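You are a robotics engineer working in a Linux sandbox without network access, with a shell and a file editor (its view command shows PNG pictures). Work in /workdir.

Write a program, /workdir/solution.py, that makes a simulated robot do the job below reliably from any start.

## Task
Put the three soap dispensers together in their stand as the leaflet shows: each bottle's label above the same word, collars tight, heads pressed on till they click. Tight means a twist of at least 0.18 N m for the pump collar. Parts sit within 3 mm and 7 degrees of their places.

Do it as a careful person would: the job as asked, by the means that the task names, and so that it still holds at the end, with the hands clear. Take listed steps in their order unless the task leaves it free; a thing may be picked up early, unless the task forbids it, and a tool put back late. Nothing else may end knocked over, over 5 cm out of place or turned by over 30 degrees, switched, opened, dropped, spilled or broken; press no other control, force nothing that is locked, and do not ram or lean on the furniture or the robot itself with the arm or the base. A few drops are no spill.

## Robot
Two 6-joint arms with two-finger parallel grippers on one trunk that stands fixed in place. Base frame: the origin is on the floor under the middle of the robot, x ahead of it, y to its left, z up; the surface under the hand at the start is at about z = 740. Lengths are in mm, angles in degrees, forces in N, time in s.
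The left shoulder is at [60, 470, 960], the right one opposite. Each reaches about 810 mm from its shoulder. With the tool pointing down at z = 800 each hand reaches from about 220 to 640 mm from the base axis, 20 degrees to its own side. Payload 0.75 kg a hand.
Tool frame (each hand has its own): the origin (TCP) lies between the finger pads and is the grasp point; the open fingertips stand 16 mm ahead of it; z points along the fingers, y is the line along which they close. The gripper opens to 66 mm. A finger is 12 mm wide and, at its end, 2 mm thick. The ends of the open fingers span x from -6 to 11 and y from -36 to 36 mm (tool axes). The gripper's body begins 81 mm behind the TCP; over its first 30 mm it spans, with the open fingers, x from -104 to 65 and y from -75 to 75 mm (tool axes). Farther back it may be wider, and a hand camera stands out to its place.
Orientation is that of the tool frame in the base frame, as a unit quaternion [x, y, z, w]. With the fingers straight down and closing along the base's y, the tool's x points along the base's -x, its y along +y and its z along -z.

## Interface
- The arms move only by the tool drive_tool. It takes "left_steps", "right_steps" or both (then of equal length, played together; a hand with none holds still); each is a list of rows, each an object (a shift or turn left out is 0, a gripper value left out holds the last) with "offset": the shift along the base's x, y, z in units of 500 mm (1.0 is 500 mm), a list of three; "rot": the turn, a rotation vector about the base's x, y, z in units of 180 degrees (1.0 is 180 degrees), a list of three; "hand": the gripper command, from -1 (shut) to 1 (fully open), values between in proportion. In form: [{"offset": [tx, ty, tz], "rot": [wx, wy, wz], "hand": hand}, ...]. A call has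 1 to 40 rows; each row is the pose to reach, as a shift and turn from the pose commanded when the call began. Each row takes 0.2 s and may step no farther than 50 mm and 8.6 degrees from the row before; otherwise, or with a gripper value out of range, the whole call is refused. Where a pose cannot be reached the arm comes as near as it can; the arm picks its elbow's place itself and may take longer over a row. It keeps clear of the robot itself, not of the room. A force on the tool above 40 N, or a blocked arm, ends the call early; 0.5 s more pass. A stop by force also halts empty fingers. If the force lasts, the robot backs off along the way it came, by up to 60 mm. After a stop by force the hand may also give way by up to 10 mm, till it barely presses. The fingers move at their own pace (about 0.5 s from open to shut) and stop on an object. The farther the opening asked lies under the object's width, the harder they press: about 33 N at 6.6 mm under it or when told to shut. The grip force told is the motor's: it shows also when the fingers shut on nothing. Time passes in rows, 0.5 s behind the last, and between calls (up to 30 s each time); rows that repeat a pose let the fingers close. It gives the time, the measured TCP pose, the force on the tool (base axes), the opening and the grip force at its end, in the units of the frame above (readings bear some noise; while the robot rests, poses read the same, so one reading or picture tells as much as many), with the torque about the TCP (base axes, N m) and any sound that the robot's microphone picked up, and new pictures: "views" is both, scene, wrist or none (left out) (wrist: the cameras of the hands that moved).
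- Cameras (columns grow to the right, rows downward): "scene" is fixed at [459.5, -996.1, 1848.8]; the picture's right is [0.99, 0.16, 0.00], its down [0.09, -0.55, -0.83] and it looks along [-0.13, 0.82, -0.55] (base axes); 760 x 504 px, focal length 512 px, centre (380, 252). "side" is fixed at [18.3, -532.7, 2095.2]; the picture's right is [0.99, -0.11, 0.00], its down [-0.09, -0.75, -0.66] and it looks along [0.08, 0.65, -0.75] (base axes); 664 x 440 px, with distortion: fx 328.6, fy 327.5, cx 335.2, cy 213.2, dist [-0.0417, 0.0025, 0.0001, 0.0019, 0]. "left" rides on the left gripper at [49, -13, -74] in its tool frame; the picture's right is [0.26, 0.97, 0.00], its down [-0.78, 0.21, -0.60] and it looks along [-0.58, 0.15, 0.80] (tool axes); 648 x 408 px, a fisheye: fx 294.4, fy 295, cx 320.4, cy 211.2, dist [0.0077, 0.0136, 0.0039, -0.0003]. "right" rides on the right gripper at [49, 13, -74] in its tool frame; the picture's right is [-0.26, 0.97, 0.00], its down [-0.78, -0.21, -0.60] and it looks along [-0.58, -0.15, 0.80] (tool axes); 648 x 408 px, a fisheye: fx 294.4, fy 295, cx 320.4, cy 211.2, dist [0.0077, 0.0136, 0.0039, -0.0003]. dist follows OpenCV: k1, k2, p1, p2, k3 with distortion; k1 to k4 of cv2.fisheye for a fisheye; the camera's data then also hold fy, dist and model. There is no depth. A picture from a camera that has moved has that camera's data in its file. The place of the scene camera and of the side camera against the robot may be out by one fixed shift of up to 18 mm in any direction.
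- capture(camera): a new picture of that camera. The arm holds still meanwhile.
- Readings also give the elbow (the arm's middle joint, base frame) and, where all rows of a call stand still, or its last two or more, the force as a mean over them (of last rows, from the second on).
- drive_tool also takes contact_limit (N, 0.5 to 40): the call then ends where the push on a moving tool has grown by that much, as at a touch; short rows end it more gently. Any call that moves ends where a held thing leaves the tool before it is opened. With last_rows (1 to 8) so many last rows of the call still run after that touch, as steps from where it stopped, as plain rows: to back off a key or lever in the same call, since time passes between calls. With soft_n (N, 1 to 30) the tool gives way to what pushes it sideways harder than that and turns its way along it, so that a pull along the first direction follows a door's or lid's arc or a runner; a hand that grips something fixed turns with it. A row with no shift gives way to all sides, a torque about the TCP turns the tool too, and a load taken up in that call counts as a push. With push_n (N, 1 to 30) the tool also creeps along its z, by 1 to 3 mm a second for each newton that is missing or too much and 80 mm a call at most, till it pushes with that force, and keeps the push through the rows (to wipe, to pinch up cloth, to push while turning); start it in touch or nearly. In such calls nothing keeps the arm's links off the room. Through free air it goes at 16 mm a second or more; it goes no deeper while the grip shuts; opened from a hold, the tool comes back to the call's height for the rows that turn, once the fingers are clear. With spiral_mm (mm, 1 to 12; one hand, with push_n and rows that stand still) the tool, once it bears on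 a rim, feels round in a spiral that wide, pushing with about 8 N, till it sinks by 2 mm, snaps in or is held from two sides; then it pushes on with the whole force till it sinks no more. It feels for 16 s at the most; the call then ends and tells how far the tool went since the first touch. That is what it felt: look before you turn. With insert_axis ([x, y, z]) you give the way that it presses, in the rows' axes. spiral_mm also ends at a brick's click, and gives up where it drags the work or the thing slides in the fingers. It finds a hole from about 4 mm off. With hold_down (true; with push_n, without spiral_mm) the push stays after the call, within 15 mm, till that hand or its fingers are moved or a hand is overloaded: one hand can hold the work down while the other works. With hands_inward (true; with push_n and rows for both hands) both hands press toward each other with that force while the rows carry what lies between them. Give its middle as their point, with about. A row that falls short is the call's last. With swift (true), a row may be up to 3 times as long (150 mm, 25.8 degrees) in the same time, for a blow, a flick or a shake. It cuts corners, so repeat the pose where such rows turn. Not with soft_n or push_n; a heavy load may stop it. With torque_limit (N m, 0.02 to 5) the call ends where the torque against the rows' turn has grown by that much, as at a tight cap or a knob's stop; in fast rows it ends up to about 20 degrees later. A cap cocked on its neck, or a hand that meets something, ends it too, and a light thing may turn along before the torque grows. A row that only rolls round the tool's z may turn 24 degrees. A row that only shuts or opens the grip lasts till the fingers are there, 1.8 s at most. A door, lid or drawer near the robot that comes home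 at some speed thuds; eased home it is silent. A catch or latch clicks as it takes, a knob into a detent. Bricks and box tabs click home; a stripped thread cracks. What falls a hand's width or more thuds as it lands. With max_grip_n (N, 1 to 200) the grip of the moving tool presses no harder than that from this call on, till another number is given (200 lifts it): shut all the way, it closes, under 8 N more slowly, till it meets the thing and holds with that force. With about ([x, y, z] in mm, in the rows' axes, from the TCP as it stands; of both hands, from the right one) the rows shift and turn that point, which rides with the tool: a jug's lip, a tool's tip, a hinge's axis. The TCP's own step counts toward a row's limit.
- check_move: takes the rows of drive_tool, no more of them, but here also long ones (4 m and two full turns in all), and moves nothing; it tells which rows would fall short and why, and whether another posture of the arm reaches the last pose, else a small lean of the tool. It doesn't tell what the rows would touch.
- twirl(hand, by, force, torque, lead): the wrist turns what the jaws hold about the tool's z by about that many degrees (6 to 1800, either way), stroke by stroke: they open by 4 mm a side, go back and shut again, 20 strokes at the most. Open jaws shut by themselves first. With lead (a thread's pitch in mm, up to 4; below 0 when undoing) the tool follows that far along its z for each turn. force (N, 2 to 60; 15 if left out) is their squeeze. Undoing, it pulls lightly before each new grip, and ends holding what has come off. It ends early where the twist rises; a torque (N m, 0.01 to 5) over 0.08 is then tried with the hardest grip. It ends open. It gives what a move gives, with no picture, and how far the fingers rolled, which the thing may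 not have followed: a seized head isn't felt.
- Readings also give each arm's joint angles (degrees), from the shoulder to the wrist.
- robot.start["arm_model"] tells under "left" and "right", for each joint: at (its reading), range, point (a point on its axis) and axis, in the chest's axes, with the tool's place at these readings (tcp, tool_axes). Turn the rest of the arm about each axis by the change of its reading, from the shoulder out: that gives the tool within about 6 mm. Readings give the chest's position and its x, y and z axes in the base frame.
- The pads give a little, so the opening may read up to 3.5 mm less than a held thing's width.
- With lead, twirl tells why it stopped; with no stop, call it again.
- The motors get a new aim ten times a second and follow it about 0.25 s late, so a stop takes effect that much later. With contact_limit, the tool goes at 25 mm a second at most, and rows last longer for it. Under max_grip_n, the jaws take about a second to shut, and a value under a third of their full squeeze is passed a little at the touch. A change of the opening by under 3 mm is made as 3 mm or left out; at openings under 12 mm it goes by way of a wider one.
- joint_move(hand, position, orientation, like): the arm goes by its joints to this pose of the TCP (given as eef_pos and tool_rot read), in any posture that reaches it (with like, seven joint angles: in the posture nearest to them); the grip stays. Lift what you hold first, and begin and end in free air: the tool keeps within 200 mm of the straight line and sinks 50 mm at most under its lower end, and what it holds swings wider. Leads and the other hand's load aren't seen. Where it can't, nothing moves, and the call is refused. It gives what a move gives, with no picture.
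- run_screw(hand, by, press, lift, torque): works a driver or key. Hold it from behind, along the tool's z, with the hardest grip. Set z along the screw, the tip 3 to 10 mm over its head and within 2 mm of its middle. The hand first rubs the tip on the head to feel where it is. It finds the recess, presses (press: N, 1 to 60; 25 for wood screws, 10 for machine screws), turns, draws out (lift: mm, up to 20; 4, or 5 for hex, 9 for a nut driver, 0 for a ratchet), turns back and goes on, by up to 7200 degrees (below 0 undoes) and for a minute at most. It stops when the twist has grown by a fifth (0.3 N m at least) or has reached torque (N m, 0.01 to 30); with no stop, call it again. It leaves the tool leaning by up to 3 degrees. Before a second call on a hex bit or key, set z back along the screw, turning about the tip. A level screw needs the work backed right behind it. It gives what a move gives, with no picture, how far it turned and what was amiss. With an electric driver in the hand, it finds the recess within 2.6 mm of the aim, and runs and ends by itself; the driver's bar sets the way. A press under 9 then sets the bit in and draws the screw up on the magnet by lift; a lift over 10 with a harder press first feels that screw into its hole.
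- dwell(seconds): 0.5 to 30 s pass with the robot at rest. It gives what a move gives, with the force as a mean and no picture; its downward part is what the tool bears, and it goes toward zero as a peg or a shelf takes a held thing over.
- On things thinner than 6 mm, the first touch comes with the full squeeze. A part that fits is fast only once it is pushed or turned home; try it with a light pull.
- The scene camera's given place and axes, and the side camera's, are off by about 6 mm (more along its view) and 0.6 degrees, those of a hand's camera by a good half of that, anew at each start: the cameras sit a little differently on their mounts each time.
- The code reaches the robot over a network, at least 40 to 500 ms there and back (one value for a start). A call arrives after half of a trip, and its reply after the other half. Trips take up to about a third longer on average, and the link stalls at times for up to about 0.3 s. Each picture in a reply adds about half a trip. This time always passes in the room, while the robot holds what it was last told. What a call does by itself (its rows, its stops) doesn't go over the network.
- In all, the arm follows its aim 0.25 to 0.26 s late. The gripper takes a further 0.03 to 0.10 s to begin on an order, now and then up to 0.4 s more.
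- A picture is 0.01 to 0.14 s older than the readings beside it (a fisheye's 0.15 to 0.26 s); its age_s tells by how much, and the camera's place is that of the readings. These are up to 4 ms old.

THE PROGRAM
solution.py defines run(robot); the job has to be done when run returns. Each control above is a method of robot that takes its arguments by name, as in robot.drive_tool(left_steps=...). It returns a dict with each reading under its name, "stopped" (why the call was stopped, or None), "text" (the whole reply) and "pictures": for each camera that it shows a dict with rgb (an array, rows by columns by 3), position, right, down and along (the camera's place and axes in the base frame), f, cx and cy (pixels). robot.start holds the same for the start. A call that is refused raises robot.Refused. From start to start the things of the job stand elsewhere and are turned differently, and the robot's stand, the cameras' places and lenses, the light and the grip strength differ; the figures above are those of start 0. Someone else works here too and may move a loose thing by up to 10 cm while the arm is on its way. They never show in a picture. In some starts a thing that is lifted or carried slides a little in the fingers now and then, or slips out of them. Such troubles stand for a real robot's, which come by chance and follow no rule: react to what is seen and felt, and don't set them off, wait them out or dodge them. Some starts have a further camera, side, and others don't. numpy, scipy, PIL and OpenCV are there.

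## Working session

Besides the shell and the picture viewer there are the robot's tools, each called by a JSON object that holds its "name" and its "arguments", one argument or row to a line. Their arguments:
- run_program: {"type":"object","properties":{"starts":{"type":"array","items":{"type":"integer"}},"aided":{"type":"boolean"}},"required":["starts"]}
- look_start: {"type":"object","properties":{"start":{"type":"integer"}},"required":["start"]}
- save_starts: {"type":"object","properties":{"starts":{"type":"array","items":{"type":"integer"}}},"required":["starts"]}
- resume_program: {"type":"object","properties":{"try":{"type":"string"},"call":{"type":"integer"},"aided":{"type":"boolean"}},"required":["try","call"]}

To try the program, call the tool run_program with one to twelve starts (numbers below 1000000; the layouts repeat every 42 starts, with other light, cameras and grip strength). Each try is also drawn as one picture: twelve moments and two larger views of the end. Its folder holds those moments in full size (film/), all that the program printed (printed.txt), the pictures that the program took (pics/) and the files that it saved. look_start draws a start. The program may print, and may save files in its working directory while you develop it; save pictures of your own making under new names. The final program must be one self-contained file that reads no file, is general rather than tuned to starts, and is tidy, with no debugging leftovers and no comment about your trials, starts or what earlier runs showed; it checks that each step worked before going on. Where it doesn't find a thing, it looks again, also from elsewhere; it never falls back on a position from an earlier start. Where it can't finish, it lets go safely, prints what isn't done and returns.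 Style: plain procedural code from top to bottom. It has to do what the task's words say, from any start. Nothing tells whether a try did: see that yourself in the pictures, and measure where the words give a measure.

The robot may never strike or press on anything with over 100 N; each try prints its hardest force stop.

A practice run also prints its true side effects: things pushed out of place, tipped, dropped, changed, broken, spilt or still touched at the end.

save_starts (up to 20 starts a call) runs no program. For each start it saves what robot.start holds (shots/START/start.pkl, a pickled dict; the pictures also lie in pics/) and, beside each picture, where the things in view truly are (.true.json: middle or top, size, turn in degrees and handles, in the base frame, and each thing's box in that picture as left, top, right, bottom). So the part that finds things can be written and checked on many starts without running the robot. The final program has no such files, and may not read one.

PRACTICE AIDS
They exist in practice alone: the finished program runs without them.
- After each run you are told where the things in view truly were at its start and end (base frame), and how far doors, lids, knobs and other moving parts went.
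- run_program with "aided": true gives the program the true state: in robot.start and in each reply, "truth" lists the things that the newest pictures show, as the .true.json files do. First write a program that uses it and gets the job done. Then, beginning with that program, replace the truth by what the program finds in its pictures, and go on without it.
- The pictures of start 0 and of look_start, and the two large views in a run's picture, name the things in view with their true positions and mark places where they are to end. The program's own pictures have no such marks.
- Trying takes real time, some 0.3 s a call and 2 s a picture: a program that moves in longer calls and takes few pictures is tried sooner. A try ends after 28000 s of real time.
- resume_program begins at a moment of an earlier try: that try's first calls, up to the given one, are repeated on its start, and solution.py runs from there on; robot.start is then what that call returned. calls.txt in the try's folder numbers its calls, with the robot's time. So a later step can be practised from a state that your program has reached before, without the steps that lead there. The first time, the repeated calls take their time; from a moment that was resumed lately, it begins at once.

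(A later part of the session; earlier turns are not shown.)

View /workdir/runs/029_start1527/film.png

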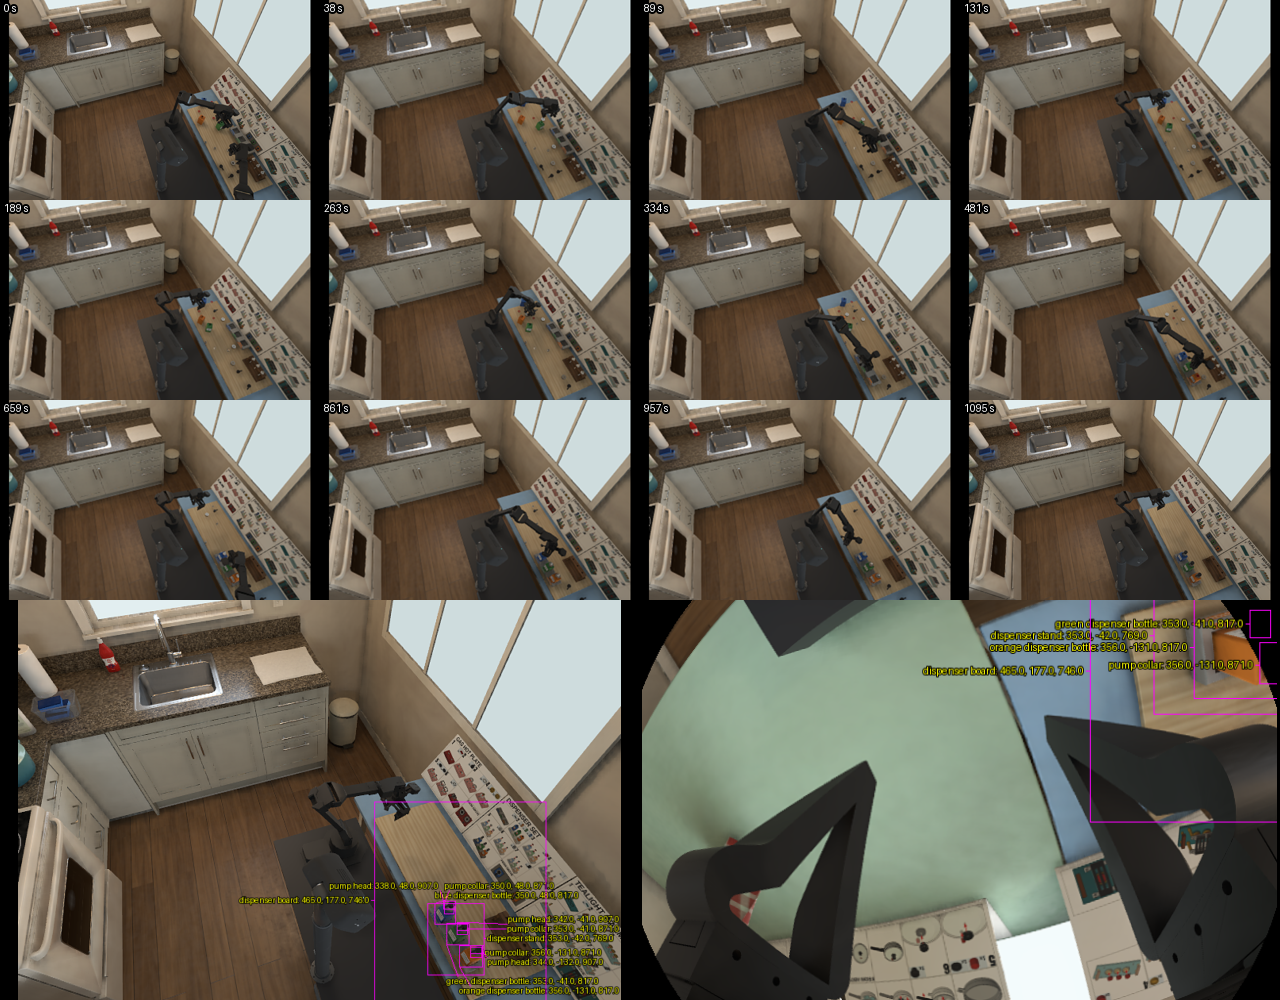

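{"name": "run_program", "arguments": {
  "starts": [1428,1429,1430,1431,1432,1433,1435,1437,1439,1441,1444,1446]
}}

```text
start 1428: the program ran to its end; ended at 1196 s after 432 calls; force stops 0; side effects: none; picture: runs/030_start1428/film.png
truly, at the start (base frame, mm): dispenser stand middle [570.0, 168.0, 769.0], turned -107.0 degrees; blue dispenser bottle middle [611.0, 353.0, 805.0], turned -168.0 degrees; neck seal middle [351.0, 453.0, 756.0], turned 12.0 degrees; soap pump middle [542.0, -44.0, 816.0], turned -90.0 degrees; pump spring middle [293.0, 93.0, 760.0], turned -61.0 degrees; green dispenser bottle middle [601.0, 711.0, 765.0], turned -17.0 degrees; neck seal middle [416.0, 356.0, 756.0], turned -39.0 degrees; soap pump middle [542.0, -99.0, 816.0], turned -90.0 degrees; pump spring middle [466.0, -13.0, 760.0], turned -67.0 degrees; orange dispenser bottle middle [432.0, 260.0, 805.0], turned -178.0 degrees; neck seal middle [402.0, 439.0, 756.0], turned -73.0 degrees; soap pump middle [542.0, -154.0, 816.0], turned -90.0 degrees; pump spring middle [405.0, 31.0, 760.0], turned -5.0 degrees; pump collar middle [326.0, 326.0, 761.0], turned -8.0 degrees; pump head middle [425.0, 129.0, 762.0], turned -161.0 degrees; pump collar middle [508.0, 519.0, 761.0], turned 137.0 degrees
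truly, at the end (base frame, mm): dispenser stand middle [320.0, -54.0, 769.0], turned -90.0 degrees; blue dispenser bottle middle [319.0, 36.0, 817.0], turned -91.0 degrees; soap pump middle [320.0, -53.0, 854.0], turned -80.0 degrees; green dispenser bottle middle [319.0, -53.0, 817.0], turned -91.0 degrees; soap pump middle [319.0, 36.0, 854.0], turned -65.0 degrees; pump spring middle [319.0, -143.0, 888.0], turned -63.0 degrees; orange dispenser bottle middle [319.0, -144.0, 817.0], turned -91.0 degrees; soap pump middle [319.0, -143.0, 854.0], turned -79.0 degrees; pump spring middle [319.0, -53.0, 888.0], turned -44.0 degrees; pump collar middle [319.0, -144.0, 871.0], turned 145.0 degrees; pump head middle [308.0, 36.0, 907.0], turned -90.0 degrees; pump collar middle [319.0, -53.0, 871.0], turned 50.0 degrees; pump head middle [308.0, -143.0, 907.0], turned -90.0 degrees; pump collar middle [319.0, 36.0, 871.0], turned 159.0 degrees; pump head middle [308.0, -54.0, 907.0], turned -90.0 degrees; dispenser board middle [444.0, 192.0, 746.0], turned -90.0 degrees
Dispenser 1: done
Dispenser 2: done
Dispenser 3: done

start 1429: the program ran to its end; ended at 1298 s after 457 calls; force stops 0; side effects: none; picture: runs/030_start1429/film.png
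truly, at the start (base frame, mm): dispenser stand middle [466.0, 189.0, 769.0], turned -101.0 degrees; blue dispenser bottle middle [587.0, 471.0, 805.0], turned -105.0 degrees; neck seal middle [440.0, 383.0, 756.0], turned 101.0 degrees; soap pump middle [549.0, -55.0, 816.0], turned -90.0 degrees; pump spring middle [384.0, -196.0, 760.0], turned 96.0 degrees; green dispenser bottle middle [608.0, 681.0, 765.0], turned -81.0 degrees; neck seal middle [405.0, 567.0, 756.0], turned -101.0 degrees; soap pump middle [549.0, -110.0, 816.0], turned -90.0 degrees; pump spring middle [579.0, 94.0, 760.0], turned -23.0 degrees; orange dispenser bottle middle [374.0, 397.0, 805.0], turned -17.0 degrees; neck seal middle [286.0, 359.0, 756.0], turned 156.0 degrees; soap pump middle [549.0, -165.0, 816.0], turned -90.0 degrees; pump spring middle [623.0, -49.0, 760.0], turned -152.0 degrees; pump collar middle [468.0, 558.0, 761.0], turned 134.0 degrees; pump head middle [596.0, 253.0, 762.0], turned 79.0 degrees; pump collar middle [331.0, 484.0, 761.0], turned 120.0 degrees
truly, at the end (base frame, mm): dispenser stand middle [319.0, -50.0, 769.0], turned -90.0 degrees; blue dispenser bottle middle [318.0, 40.0, 817.0], turned -91.0 degrees; soap pump middle [319.0, -50.0, 854.0], turned -76.0 degrees; pump spring middle [319.0, -51.0, 888.0], turned 112.0 degrees; green dispenser bottle middle [319.0, -51.0, 817.0], turned -90.0 degrees; soap pump middle [318.0, -140.0, 854.0], turned -74.0 degrees; pump spring middle [320.0, 40.0, 888.0], turned -66.0 degrees; orange dispenser bottle middle [318.0, -140.0, 817.0], turned -91.0 degrees; pump spring middle [318.0, -141.0, 888.0], turned -51.0 degrees; pump collar middle [319.0, -51.0, 871.0], turned 79.0 degrees; pump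 head middle [307.0, 40.0, 907.0], turned -91.0 degrees; pump collar middle [318.0, 40.0, 871.0], turned 48.0 degrees; pump head middle [307.0, -140.0, 907.0], turned -90.0 degrees; pump collar middle [318.0, -140.0, 871.0], turned 133.0 degrees; pump head middle [308.0, -50.0, 907.0], turned -90.0 degrees; dispenser board middle [449.0, 180.0, 746.0], turned -90.0 degrees
Setback: the collar is no longer where it was.
Dispenser 1: done
Dispenser 2: done
Dispenser 3: done

start 1430: the program ran to its end; ended at 1221 s after 424 calls; force stops 0; side effects: none; picture: runs/030_start1430/film.png
truly, at the start (base frame, mm): dispenser stand middle [520.0, 138.0, 769.0], turned -91.0 degrees; blue dispenser bottle middle [566.0, 468.0, 805.0], turned -104.0 degrees; neck seal middle [498.0, 576.0, 756.0], turned 84.0 degrees; soap pump middle [556.0, -97.0, 816.0], turned -91.0 degrees; pump spring middle [432.0, 222.0, 760.0], turned -102.0 degrees; green dispenser bottle middle [476.0, 319.0, 805.0], turned 75.0 degrees; neck seal middle [621.0, 358.0, 756.0], turned 74.0 degrees; soap pump middle [555.0, -152.0, 816.0], turned -91.0 degrees; pump spring middle [391.0, -229.0, 760.0], turned -165.0 degrees; orange dispenser bottle middle [365.0, 310.0, 805.0], turned 166.0 degrees; neck seal middle [379.0, 211.0, 756.0], turned -163.0 degrees; soap pump middle [554.0, -207.0, 816.0], turned -91.0 degrees; pump spring middle [292.0, 312.0, 760.0], turned -169.0 degrees; pump collar middle [380.0, 457.0, 761.0], turned 70.0 degrees; pump head middle [627.0, -231.0, 762.0], turned -178.0 degrees; pump collar middle [298.0, -4.0, 761.0], turned 175.0 degrees
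truly, at the end (base frame, mm): dispenser stand middle [339.0, -44.0, 769.0], turned -90.0 degrees; blue dispenser bottle middle [339.0, 46.0, 817.0], turned -90.0 degrees; soap pump middle [339.0, 46.0, 854.0], turned -63.0 degrees; pump spring middle [339.0, 45.0, 888.0], turned -123.0 degrees; green dispenser bottle middle [339.0, -44.0, 817.0], turned -91.0 degrees; soap pump middle [339.0, -134.0, 854.0], turned -77.0 degrees; pump spring middle [339.0, -133.0, 888.0], turned -119.0 degrees; orange dispenser bottle middle [340.0, -134.0, 817.0], turned -90.0 degrees; soap pump middle [339.0, -44.0, 854.0], turned 149.0 degrees; pump spring middle [340.0, -44.0, 888.0], turned -77.0 degrees; pump collar middle [339.0, 46.0, 871.0], turned 0.0 degrees; pump head middle [328.0, -134.0, 907.0], turned -89.0 degrees; pump collar middle [340.0, -134.0, 871.0], turned 145.0 degrees; pump head middle [328.0, 45.0, 907.0], turned -89.0 degrees; pump collar middle [339.0, -44.0, 871.0], turned 56.0 degrees; pump head middle [328.0, -44.0, 907.0], turned -90.0 degrees
Dispenser 1: done
Dispenser 2: done
Dispenser 3: done

start 1431: the program ran to its end; ended at 1129 s after 421 calls; force stops 0; side effects: none; picture: runs/030_start1431/film.png
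truly, at the start (base frame, mm): dispenser stand middle [504.0, -15.0, 769.0], turned -90.0 degrees; blue dispenser bottle middle [545.0, 306.0, 805.0], turned -145.0 degrees; neck seal middle [419.0, 172.0, 756.0], turned -163.0 degrees; soap pump middle [545.0, -250.0, 816.0], turned -90.0 degrees; pump spring middle [401.0, -184.0, 760.0], turned 92.0 degrees; green dispenser bottle middle [608.0, 391.0, 805.0], turned 138.0 degrees; neck seal middle [330.0, 212.0, 756.0], turned -175.0 degrees; soap pump middle [546.0, -305.0, 816.0], turned -90.0 degrees; pump spring middle [569.0, -164.0, 760.0], turned 158.0 degrees; orange dispenser bottle middle [448.0, 291.0, 805.0], turned 82.0 degrees; neck seal middle [535.0, 378.0, 756.0], turned 176.0 degrees; soap pump middle [546.0, -360.0, 816.0], turned -90.0 degrees; pump spring middle [419.0, 128.0, 760.0], turned 98.0 degrees; pump collar middle [450.0, 435.0, 756.0], turned -16.0 degrees; pump head middle [455.0, -434.0, 762.0], turned -124.0 degrees; pump collar middle [291.0, 92.0, 761.0], turned -175.0 degrees
truly, at the end (base frame, mm): dispenser stand middle [316.0, -47.0, 769.0], turned -92.0 degrees; blue dispenser bottle middle [320.0, 42.0, 817.0], turned -92.0 degrees; soap pump middle [311.0, -137.0, 854.0], turned -64.0 degrees; green dispenser bottle middle [315.0, -47.0, 817.0], turned -93.0 degrees; soap pump middle [316.0, -48.0, 854.0], turned -48.0 degrees; pump spring middle [316.0, -48.0, 888.0], turned -116.0 degrees; orange dispenser bottle middle [312.0, -137.0, 817.0], turned -93.0 degrees; soap pump middle [319.0, 43.0, 854.0], turned -52.0 degrees; pump spring middle [319.0, 42.0, 888.0], turned 85.0 degrees; pump collar middle [312.0, -137.0, 871.0], turned -167.0 degrees; pump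 head middle [304.0, -47.0, 907.0], turned -93.0 degrees; pump collar middle [320.0, 42.0, 871.0], turned 173.0 degrees; pump head middle [307.0, 43.0, 907.0], turned -92.0 degrees; pump collar middle [315.0, -47.0, 871.0], turned 174.0 degrees; pump head middle [300.0, -137.0, 907.0], turned -92.0 degrees; pump holder middle [545.0, -305.0, 794.0], turned -90.0 degrees
Setback: the spring is no longer where it was.
Dispenser 1: done
Dispenser 2: done
Dispenser 3: done

start 1432: the program ran to its end; ended at 1246 s after 454 calls; force stops 0; side effects: none; picture: runs/030_start1432/film.png
truly, at the start (base frame, mm): dispenser stand middle [506.0, 247.0, 769.0], turned 86.0 degrees; blue dispenser bottle middle [381.0, 565.0, 805.0], turned -168.0 degrees; neck seal middle [639.0, 390.0, 751.0], turned -43.0 degrees; soap pump middle [552.0, -24.0, 816.0], turned -91.0 degrees; pump spring middle [527.0, 74.0, 760.0], turned -11.0 degrees; green dispenser bottle middle [508.0, 526.0, 805.0], turned 162.0 degrees; neck seal middle [324.0, 393.0, 756.0], turned 160.0 degrees; soap pump middle [551.0, -79.0, 816.0], turned -91.0 degrees; pump spring middle [460.0, -17.0, 760.0], turned -46.0 degrees; orange dispenser bottle middle [324.0, 330.0, 805.0], turned -13.0 degrees; neck seal middle [396.0, 397.0, 756.0], turned 174.0 degrees; soap pump middle [550.0, -134.0, 816.0], turned -91.0 degrees; pump spring middle [411.0, 239.0, 760.0], turned 10.0 degrees; pump collar middle [626.0, 216.0, 761.0], turned 39.0 degrees; pump head middle [325.0, 241.0, 762.0], turned -178.0 degrees; pump collar middle [468.0, 629.0, 761.0], turned 11.0 degrees
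truly, at the end (base frame, mm): dispenser stand middle [324.0, -42.0, 769.0], turned 89.0 degrees; blue dispenser bottle middle [323.0, -132.0, 817.0], turned 88.0 degrees; soap pump middle [326.0, 47.0, 854.0], turned -61.0 degrees; pump spring middle [327.0, 47.0, 888.0], turned 164.0 degrees; green dispenser bottle middle [324.0, -42.0, 817.0], turned 90.0 degrees; soap pump middle [324.0, -42.0, 854.0], turned -76.0 degrees; pump spring middle [323.0, -132.0, 888.0], turned -61.0 degrees; orange dispenser bottle middle [326.0, 48.0, 817.0], turned 89.0 degrees; soap pump middle [323.0, -131.0, 854.0], turned -65.0 degrees; pump spring middle [324.0, -42.0, 888.0], turned 40.0 degrees; pump collar middle [323.0, -132.0, 871.0], turned 29.0 degrees; pump head middle [335.0, -43.0, 907.0], turned 89.0 degrees; pump collar middle [324.0, -42.0, 871.0], turned -77.0 degrees; pump head middle [338.0, 47.0, 907.0], turned 89.0 degrees; pump collar middle [326.0, 48.0, 871.0], turned -97.0 degrees; pump head middle [335.0, -131.0, 907.0], turned 91.0 degrees
Dispenser 1: done
Dispenser 2: done
Dispenser 3: done

start 1433: the program ran to its end; ended at 1153 s after 456 calls; force stops 0; side effects: none; picture: runs/030_start1433/film.png
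truly, at the start (base frame, mm): dispenser stand middle [463.0, -72.0, 769.0], turned -91.0 degrees; blue dispenser bottle middle [563.0, 33.0, 805.0], turned -125.0 degrees; neck seal middle [339.0, 303.0, 756.0], turned 146.0 degrees; soap pump middle [500.0, -308.0, 816.0], turned -91.0 degrees; pump spring middle [447.0, 99.0, 760.0], turned -95.0 degrees; green dispenser bottle middle [464.0, 458.0, 765.0], turned 1.0 degrees; neck seal middle [576.0, 341.0, 756.0], turned -157.0 degrees; soap pump middle [499.0, -363.0, 816.0], turned -91.0 degrees; pump spring middle [566.0, -41.0, 760.0], turned -110.0 degrees; orange dispenser bottle middle [363.0, 97.0, 805.0], turned -80.0 degrees; neck seal middle [407.0, 179.0, 756.0], turned 16.0 degrees; soap pump middle [498.0, -418.0, 816.0], turned -91.0 degrees; pump spring middle [396.0, 39.0, 760.0], turned -65.0 degrees; pump collar middle [330.0, -16.0, 761.0], turned -169.0 degrees; pump head middle [270.0, -397.0, 762.0], turned -8.0 degrees; pump collar middle [552.0, -103.0, 761.0], turned -66.0 degrees
truly, at the end (base frame, mm): dispenser stand middle [301.0, -48.0, 769.0], turned -93.0 degrees; blue dispenser bottle middle [307.0, 42.0, 817.0], turned -93.0 degrees; soap pump middle [295.0, -137.0, 854.0], turned -53.0 degrees; pump spring middle [300.0, -48.0, 888.0], turned -105.0 degrees; green dispenser bottle middle [301.0, -48.0, 817.0], turned -94.0 degrees; soap pump middle [306.0, 43.0, 854.0], turned -42.0 degrees; orange dispenser bottle middle [295.0, -137.0, 817.0], turned -95.0 degrees; soap pump middle [301.0, -48.0, 854.0], turned -38.0 degrees; pump spring middle [307.0, 42.0, 888.0], turned -128.0 degrees; pump collar middle [307.0, 42.0, 871.0], turned 173.0 degrees; pump head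 middle [294.0, 43.0, 907.0], turned -90.0 degrees; pump collar middle [301.0, -48.0, 871.0], turned -53.0 degrees; pump head middle [283.0, -136.0, 907.0], turned -93.0 degrees; pump collar middle [295.0, -137.0, 871.0], turned -148.0 degrees; pump head middle [289.0, -47.0, 907.0], turned -93.0 degrees; pump holder middle [498.0, -363.0, 794.0], turned -91.0 degrees
Setback: the stand does not show where it was.
Setback: the stand does not show where it was.
Dispenser 1: done
Dispenser 2: done
Dispenser 3: done

start 1435: the program ran to its end; ended at 1184 s after 392 calls; force stops 0; side effects: none; picture: runs/030_start1435/film.png
truly, at the start (base frame, mm): dispenser stand middle [512.0, 159.0, 769.0], turned -91.0 degrees; blue dispenser bottle middle [333.0, 338.0, 805.0], turned 145.0 degrees; neck seal middle [583.0, 260.0, 756.0], turned 80.0 degrees; soap pump middle [547.0, -77.0, 816.0], turned -91.0 degrees; pump spring middle [620.0, 189.0, 760.0], turned -78.0 degrees; green dispenser bottle middle [543.0, 588.0, 805.0], turned 149.0 degrees; neck seal middle [296.0, 422.0, 756.0], turned -43.0 degrees; soap pump middle [546.0, -132.0, 816.0], turned -91.0 degrees; pump spring middle [443.0, 111.0, 760.0], turned 165.0 degrees; orange dispenser bottle middle [375.0, 505.0, 805.0], turned 52.0 degrees; neck seal middle [629.0, 483.0, 756.0], turned 68.0 degrees; soap pump middle [545.0, -187.0, 816.0], turned -91.0 degrees; pump spring middle [292.0, -53.0, 760.0], turned -115.0 degrees; pump collar middle [539.0, 386.0, 761.0], turned 62.0 degrees; pump head middle [363.0, -261.0, 762.0], turned -82.0 degrees; pump collar middle [432.0, 350.0, 761.0], turned -140.0 degrees
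truly, at the end (base frame, mm): dispenser stand middle [319.0, -54.0, 769.0], turned -91.0 degrees; blue dispenser bottle middle [321.0, 36.0, 817.0], turned -92.0 degrees; soap pump middle [318.0, -55.0, 854.0], turned -73.0 degrees; green dispenser bottle middle [319.0, -55.0, 817.0], turned -91.0 degrees; soap pump middle [320.0, 36.0, 854.0], turned -64.0 degrees; pump spring middle [320.0, 36.0, 888.0], turned 107.0 degrees; orange dispenser bottle middle [317.0, -144.0, 817.0], turned -92.0 degrees; soap pump middle [317.0, -144.0, 854.0], turned -65.0 degrees; pump collar middle [319.0, -55.0, 871.0], turned -6.0 degrees; pump head middle [307.0, -54.0, 907.0], turned -91.0 degrees; pump collar middle [317.0, -144.0, 871.0], turned -14.0 degrees; pump head middle [306.0, -144.0, 907.0], turned -90.0 degrees; pump collar middle [321.0, 36.0, 871.0], turned 165.0 degrees; pump head middle [309.0, 36.0, 907.0], turned -91.0 degrees; dispenser board middle [452.0, 160.0, 746.0], turned -91.0 degrees
Setback: the collar is no longer where it was.
Dispenser 1: done
Dispenser 2: done
Dispenser 3: done

start 1437: the program ran to its end; ended at 1193 s after 427 calls; force stops 0; side effects: none; picture: runs/030_start1437/film.png
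truly, at the start (base frame, mm): dispenser stand middle [510.0, 111.0, 769.0], turned -91.0 degrees; blue dispenser bottle middle [588.0, 437.0, 805.0], turned -58.0 degrees; neck seal middle [363.0, 375.0, 756.0], turned 66.0 degrees; soap pump middle [548.0, -124.0, 816.0], turned -91.0 degrees; pump spring middle [393.0, 286.0, 760.0], turned 36.0 degrees; green dispenser bottle middle [571.0, 544.0, 805.0], turned 176.0 degrees; neck seal middle [385.0, 239.0, 756.0], turned 0.0 degrees; soap pump middle [547.0, -179.0, 816.0], turned -91.0 degrees; pump spring middle [360.0, -247.0, 760.0], turned 22.0 degrees; orange dispenser bottle middle [613.0, 255.0, 805.0], turned 46.0 degrees; neck seal middle [329.0, 421.0, 756.0], turned -27.0 degrees; soap pump middle [547.0, -234.0, 816.0], turned -91.0 degrees; pump spring middle [605.0, -40.0, 760.0], turned 132.0 degrees; pump collar middle [409.0, 525.0, 761.0], turned 120.0 degrees; pump head middle [605.0, 49.0, 762.0], turned 137.0 degrees; pump collar middle [439.0, 65.0, 761.0], turned 177.0 degrees
truly, at the end (base frame, mm): dispenser stand middle [324.0, -52.0, 769.0], turned -89.0 degrees; blue dispenser bottle middle [322.0, 38.0, 817.0], turned -90.0 degrees; soap pump middle [322.0, 37.0, 854.0], turned -95.0 degrees; pump spring middle [321.0, 38.0, 888.0], turned -24.0 degrees; green dispenser bottle middle [324.0, -52.0, 817.0], turned -90.0 degrees; soap pump middle [326.0, -142.0, 854.0], turned 127.0 degrees; pump spring middle [324.0, -52.0, 888.0], turned 24.0 degrees; orange dispenser bottle middle [326.0, -142.0, 817.0], turned -90.0 degrees; soap pump middle [323.0, -52.0, 854.0], turned -55.0 degrees; pump spring middle [326.0, -142.0, 888.0], turned 163.0 degrees; pump collar middle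 [322.0, 38.0, 871.0], turned 33.0 degrees; pump head middle [310.0, 37.0, 907.0], turned -89.0 degrees; pump collar middle [324.0, -52.0, 871.0], turned 61.0 degrees; pump head middle [311.0, -52.0, 907.0], turned -89.0 degrees; pump collar middle [326.0, -142.0, 871.0], turned -71.0 degrees; pump head middle [315.0, -142.0, 907.0], turned -89.0 degrees
Setback: the spring is no longer where it was.
Dispenser 1: done
Dispenser 2: done
Dispenser 3: done

start 1439: the program ran to its end; ended at 1127 s after 422 calls; force stops 0; side effects: none; picture: runs/030_start1439/film.png
truly, at the start (base frame, mm): dispenser stand middle [445.0, 70.0, 769.0], turned 73.0 degrees; blue dispenser bottle middle [557.0, 452.0, 805.0], turned -69.0 degrees; neck seal middle [372.0, 435.0, 756.0], turned 59.0 degrees; soap pump middle [505.0, -159.0, 816.0], turned -91.0 degrees; pump spring middle [559.0, -13.0, 760.0], turned -45.0 degrees; green dispenser bottle middle [467.0, 512.0, 805.0], turned 55.0 degrees; neck seal middle [267.0, 112.0, 756.0], turned -3.0 degrees; soap pump middle [504.0, -214.0, 816.0], turned -91.0 degrees; pump spring middle [407.0, -328.0, 760.0], turned 101.0 degrees; orange dispenser bottle middle [436.0, 410.0, 805.0], turned 65.0 degrees; neck seal middle [554.0, 163.0, 756.0], turned -45.0 degrees; soap pump middle [502.0, -269.0, 816.0], turned -91.0 degrees; pump spring middle [273.0, -216.0, 760.0], turned -63.0 degrees; pump collar middle [306.0, 309.0, 761.0], turned -16.0 degrees; pump head middle [299.0, -113.0, 762.0], turned -150.0 degrees; pump collar middle [270.0, -11.0, 761.0], turned -103.0 degrees
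truly, at the end (base frame, mm): dispenser stand middle [305.0, -46.0, 769.0], turned 90.0 degrees; blue dispenser bottle middle [304.0, -136.0, 817.0], turned 89.0 degrees; soap pump middle [305.0, 44.0, 854.0], turned -64.0 degrees; pump spring middle [306.0, 44.0, 888.0], turned -31.0 degrees; green dispenser bottle middle [304.0, -46.0, 817.0], turned 88.0 degrees; soap pump middle [305.0, -46.0, 854.0], turned -67.0 degrees; pump spring middle [303.0, -136.0, 888.0], turned 129.0 degrees; orange dispenser bottle middle [305.0, 44.0, 817.0], turned 88.0 degrees; soap pump middle [303.0, -136.0, 854.0], turned -64.0 degrees; pump spring middle [305.0, -47.0, 888.0], turned -46.0 degrees; pump collar middle [305.0, 44.0, 871.0], turned -25.0 degrees; pump head middle [316.0, -46.0, 907.0], turned 89.0 degrees; pump collar middle [304.0, -46.0, 871.0], turned -119.0 degrees; pump head middle [315.0, -136.0, 907.0], turned 90.0 degrees; pump collar middle [304.0, -136.0, 871.0], turned -53.0 degrees; pump head middle [317.0, 44.0, 907.0], turned 89.0 degrees
Setback: the collar is no longer where it was.
Dispenser 1: done
Dispenser 2: done
Dispenser 3: done

start 1441: the program ran to its end; ended at 1295 s after 445 calls; force stops 0; side effects: none; picture: runs/030_start1441/film.png
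truly, at the start (base frame, mm): dispenser stand middle [529.0, 39.0, 769.0], turned 94.0 degrees; blue dispenser bottle middle [353.0, 162.0, 805.0], turned 152.0 degrees; neck seal middle [431.0, 140.0, 756.0], turned 53.0 degrees; soap pump middle [547.0, -158.0, 816.0], turned -90.0 degrees; pump spring middle [581.0, 272.0, 760.0], turned 14.0 degrees; green dispenser bottle middle [472.0, 602.0, 765.0], turned -71.0 degrees; soap pump middle [548.0, -213.0, 816.0], turned -90.0 degrees; pump spring middle [279.0, 307.0, 760.0], turned -51.0 degrees; orange dispenser bottle middle [619.0, 120.0, 805.0], turned 98.0 degrees; neck seal middle [436.0, 66.0, 756.0], turned 105.0 degrees; soap pump middle [548.0, -268.0, 816.0], turned -90.0 degrees; pump spring middle [343.0, -123.0, 760.0], turned 92.0 degrees; pump collar middle [495.0, 257.0, 761.0], turned -125.0 degrees; pump head middle [304.0, -197.0, 762.0], turned -91.0 degrees; pump collar middle [307.0, -65.0, 761.0], turned -23.0 degrees; pump head middle [426.0, -152.0, 762.0], turned -65.0 degrees
truly, at the end (base frame, mm): dispenser stand middle [325.0, -46.0, 769.0], turned 92.0 degrees; blue dispenser bottle middle [328.0, -136.0, 817.0], turned 91.0 degrees; soap pump middle [322.0, 44.0, 854.0], turned -62.0 degrees; pump spring middle [322.0, 44.0, 888.0], turned -30.0 degrees; green dispenser bottle middle [324.0, -46.0, 817.0], turned 92.0 degrees; soap pump middle [324.0, -45.0, 854.0], turned -43.0 degrees; pump spring middle [324.0, -45.0, 888.0], turned 73.0 degrees; orange dispenser bottle middle [323.0, 44.0, 817.0], turned 91.0 degrees; pump spring middle [328.0, -136.0, 888.0], turned 64.0 degrees; pump collar middle [324.0, -46.0, 871.0], turned -165.0 degrees; pump head middle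 [336.0, -45.0, 907.0], turned 93.0 degrees; pump collar middle [323.0, 44.0, 871.0], turned -37.0 degrees; pump head middle [333.0, 44.0, 907.0], turned 92.0 degrees; pump collar middle [328.0, -136.0, 871.0], turned -83.0 degrees; pump head middle [340.0, -135.0, 907.0], turned 93.0 degrees; pump holder middle [548.0, -213.0, 794.0], turned -90.0 degrees
Setback: the collar is no longer where it was.
Dispenser 1: done
Dispenser 2: done
Dispenser 3: done

start 1444: the program ran to its end; ended at 1436 s after 464 calls; force stops 0; side effects: none; picture: runs/030_start1444/film.png
truly, at the start (base frame, mm): dispenser stand middle [523.0, 95.0, 769.0], turned -89.0 degrees; blue dispenser bottle middle [442.0, 358.0, 805.0], turned -2.0 degrees; neck seal middle [615.0, 160.0, 756.0], turned 83.0 degrees; soap pump middle [568.0, -139.0, 816.0], turned -89.0 degrees; pump spring middle [422.0, -38.0, 760.0], turned -99.0 degrees; green dispenser bottle middle [447.0, 494.0, 805.0], turned -136.0 degrees; neck seal middle [420.0, 86.0, 756.0], turned 147.0 degrees; soap pump middle [569.0, -194.0, 816.0], turned -89.0 degrees; pump spring middle [428.0, 2.0, 760.0], turned -80.0 degrees; orange dispenser bottle middle [332.0, 358.0, 805.0], turned -38.0 degrees; neck seal middle [380.0, 499.0, 756.0], turned -14.0 degrees; soap pump middle [571.0, -249.0, 816.0], turned -89.0 degrees; pump spring middle [334.0, 40.0, 760.0], turned 27.0 degrees; pump collar middle [515.0, 362.0, 761.0], turned -149.0 degrees; pump head middle [388.0, -218.0, 762.0], turned -89.0 degrees; pump collar middle [430.0, 252.0, 761.0], turned -15.0 degrees
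truly, at the end (base frame, mm): dispenser stand middle [332.0, -50.0, 769.0], turned -88.0 degrees; blue dispenser bottle middle [329.0, 40.0, 817.0], turned -90.0 degrees; soap pump middle [335.0, -139.0, 854.0], turned -70.0 degrees; pump spring middle [335.0, -139.0, 888.0], turned -97.0 degrees; green dispenser bottle middle [332.0, -49.0, 817.0], turned -88.0 degrees; soap pump middle [329.0, 41.0, 854.0], turned -66.0 degrees; pump spring middle [332.0, -50.0, 888.0], turned -60.0 degrees; orange dispenser bottle middle [335.0, -140.0, 817.0], turned -89.0 degrees; soap pump middle [332.0, -50.0, 854.0], turned -59.0 degrees; pump spring middle [329.0, 41.0, 888.0], turned 27.0 degrees; pump collar middle [332.0, -49.0, 871.0], turned 158.0 degrees; pump head middle [324.0, -140.0, 907.0], turned -88.0 degrees; pump collar middle [329.0, 40.0, 871.0], turned -57.0 degrees; pump head middle [318.0, 41.0, 907.0], turned -88.0 degrees; pump collar middle [335.0, -140.0, 871.0], turned -25.0 degrees; pump head middle [321.0, -51.0, 907.0], turned -88.0 degrees
Dispenser 1: done
Dispenser 2: done
Dispenser 3: done

start 1446: the program ran to its end; ended at 1616 s after 566 calls; force stops 0; side effects: none; picture: runs/030_start1446/film.png
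truly, at the start (base frame, mm): dispenser stand middle [520.0, 178.0, 769.0], turned -91.0 degrees; blue dispenser bottle middle [400.0, 534.0, 805.0], turned -91.0 degrees; neck seal middle [453.0, 617.0, 756.0], turned -24.0 degrees; soap pump middle [557.0, -58.0, 816.0], turned -91.0 degrees; pump spring middle [425.0, 123.0, 760.0], turned 17.0 degrees; green dispenser bottle middle [356.0, 441.0, 805.0], turned -22.0 degrees; neck seal middle [598.0, 250.0, 756.0], turned -159.0 degrees; soap pump middle [556.0, -113.0, 816.0], turned -91.0 degrees; pump spring middle [296.0, 13.0, 760.0], turned 176.0 degrees; orange dispenser bottle middle [407.0, 239.0, 805.0], turned -19.0 degrees; neck seal middle [421.0, 74.0, 756.0], turned 128.0 degrees; soap pump middle [555.0, -168.0, 816.0], turned -91.0 degrees; pump spring middle [394.0, -207.0, 760.0], turned -139.0 degrees; pump collar middle [322.0, 322.0, 761.0], turned -110.0 degrees; pump head middle [653.0, 169.0, 749.0], turned 107.0 degrees; pump collar middle [626.0, 420.0, 761.0], turned 123.0 degrees
truly, at the end (base frame, mm): dispenser stand middle [335.0, -47.0, 769.0], turned -90.0 degrees; blue dispenser bottle middle [334.0, 42.0, 817.0], turned -90.0 degrees; soap pump middle [335.0, 43.0, 854.0], turned -81.0 degrees; pump spring middle [335.0, -47.0, 888.0], turned -17.0 degrees; green dispenser bottle middle [335.0, -48.0, 817.0], turned -90.0 degrees; soap pump middle [335.0, -137.0, 854.0], turned -60.0 degrees; pump spring middle [335.0, 43.0, 888.0], turned 176.0 degrees; orange dispenser bottle middle [335.0, -137.0, 817.0], turned -90.0 degrees; soap pump middle [335.0, -48.0, 854.0], turned -89.0 degrees; pump spring middle [335.0, -137.0, 888.0], turned -137.0 degrees; pump collar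 middle [335.0, -137.0, 871.0], turned 22.0 degrees; pump head middle [323.0, -48.0, 907.0], turned -90.0 degrees; pump collar middle [335.0, -48.0, 871.0], turned 22.0 degrees; pump head middle [324.0, -137.0, 907.0], turned -90.0 degrees; pump collar middle [334.0, 42.0, 871.0], turned 123.0 degrees; pump head middle [323.0, 43.0, 907.0], turned -90.0 degrees
Setback: a move ended early: stopped in row 15 (left hand): the held thing left the tool; the commanded pose is now the measured one.
Setback: the seal has left the hand.
Setback: a move ended early: stopped in row 5 (left hand): the held thing left the tool; the commanded pose is now the measured one.
Setback: the collar has left the hand.
Dispenser 1: done
Dispenser 2: done
Dispenser 3: done
```

View /workdir/start0/pics/000_scene.png

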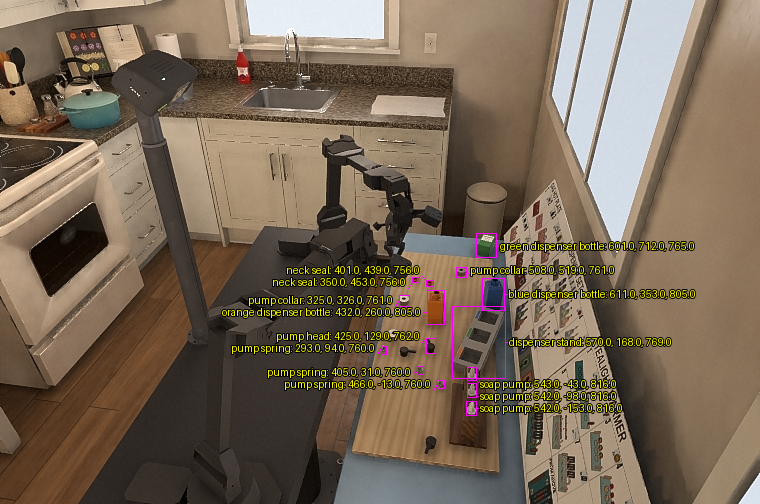

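```bash
cd /workdir; sed -n 1,40p solution.py; ls; ls runs/030_start1446 runs/030_start1446/film
```

```text
"""Puts three soap dispensers together in their stand.

The hand cameras survey the table, which also calibrates the arms, and the things are found by colour and outline.
The stand is slid to where the arms reach all its pockets. Then come bottles, seals, pumps, collars (turned tight),
springs and heads (pressed till they click). Each part is measured before it is taken, in the hand and on its seat;
whatever goes amiss raises Trouble, and the next move is chosen anew from what is known then.
Lengths are in mm, angles in degrees, forces in N.
"""
import functools
import itertools

import numpy as np
import cv2
from scipy import ndimage
from scipy.spatial.transform import Rotation

cv2.setNumThreads(1)

# ---------------------------------------------------------------- arm geometry

HANDS = ('left', 'right')
SIDE = {'left': -1, 'right': 1}
OTHER = {'left': 'right', 'right': 'left'}
UP = np.array([0., 0., 1.])
DOWN = np.diag([-1., 1., -1.])
JOINT_LOW = np.array([-120, -95, 24, -165, 14, -168.])
JOINT_HIGH = np.array([120, 70.5, 148, 165, 121, 168.])
WRIST_TO_TCP = 199.75
# All that is known of the robot and the room.
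S = {}


class Trouble(Exception):
    pass


def unit(v):
    v = np.asarray(v, float)
    return v / (np.linalg.norm(v, axis=-1, keepdims=True) + 1e-12)

__pycache__
exp
final_v1.py
final_v2.py
pics
runs
shots
solution.py
src
src_old1
src_old10
src_old11
src_old2
src_old3
src_old4
src_old5
src_old6
src_old7
src_old8
src_old9
src_v2
start0
tools
view
runs/030_start1446:
calls.txt
film
film.png
pics
printed.txt
solution.py

runs/030_start1446/film:
00_0s.png
01_33s.png
02_102s.png
03_180s.png
04_251s.png
05_365s.png
06_508s.png
07_702s.png
08_979s.png
09_1145s.png
10_1348s.png
11_1616s.png
```

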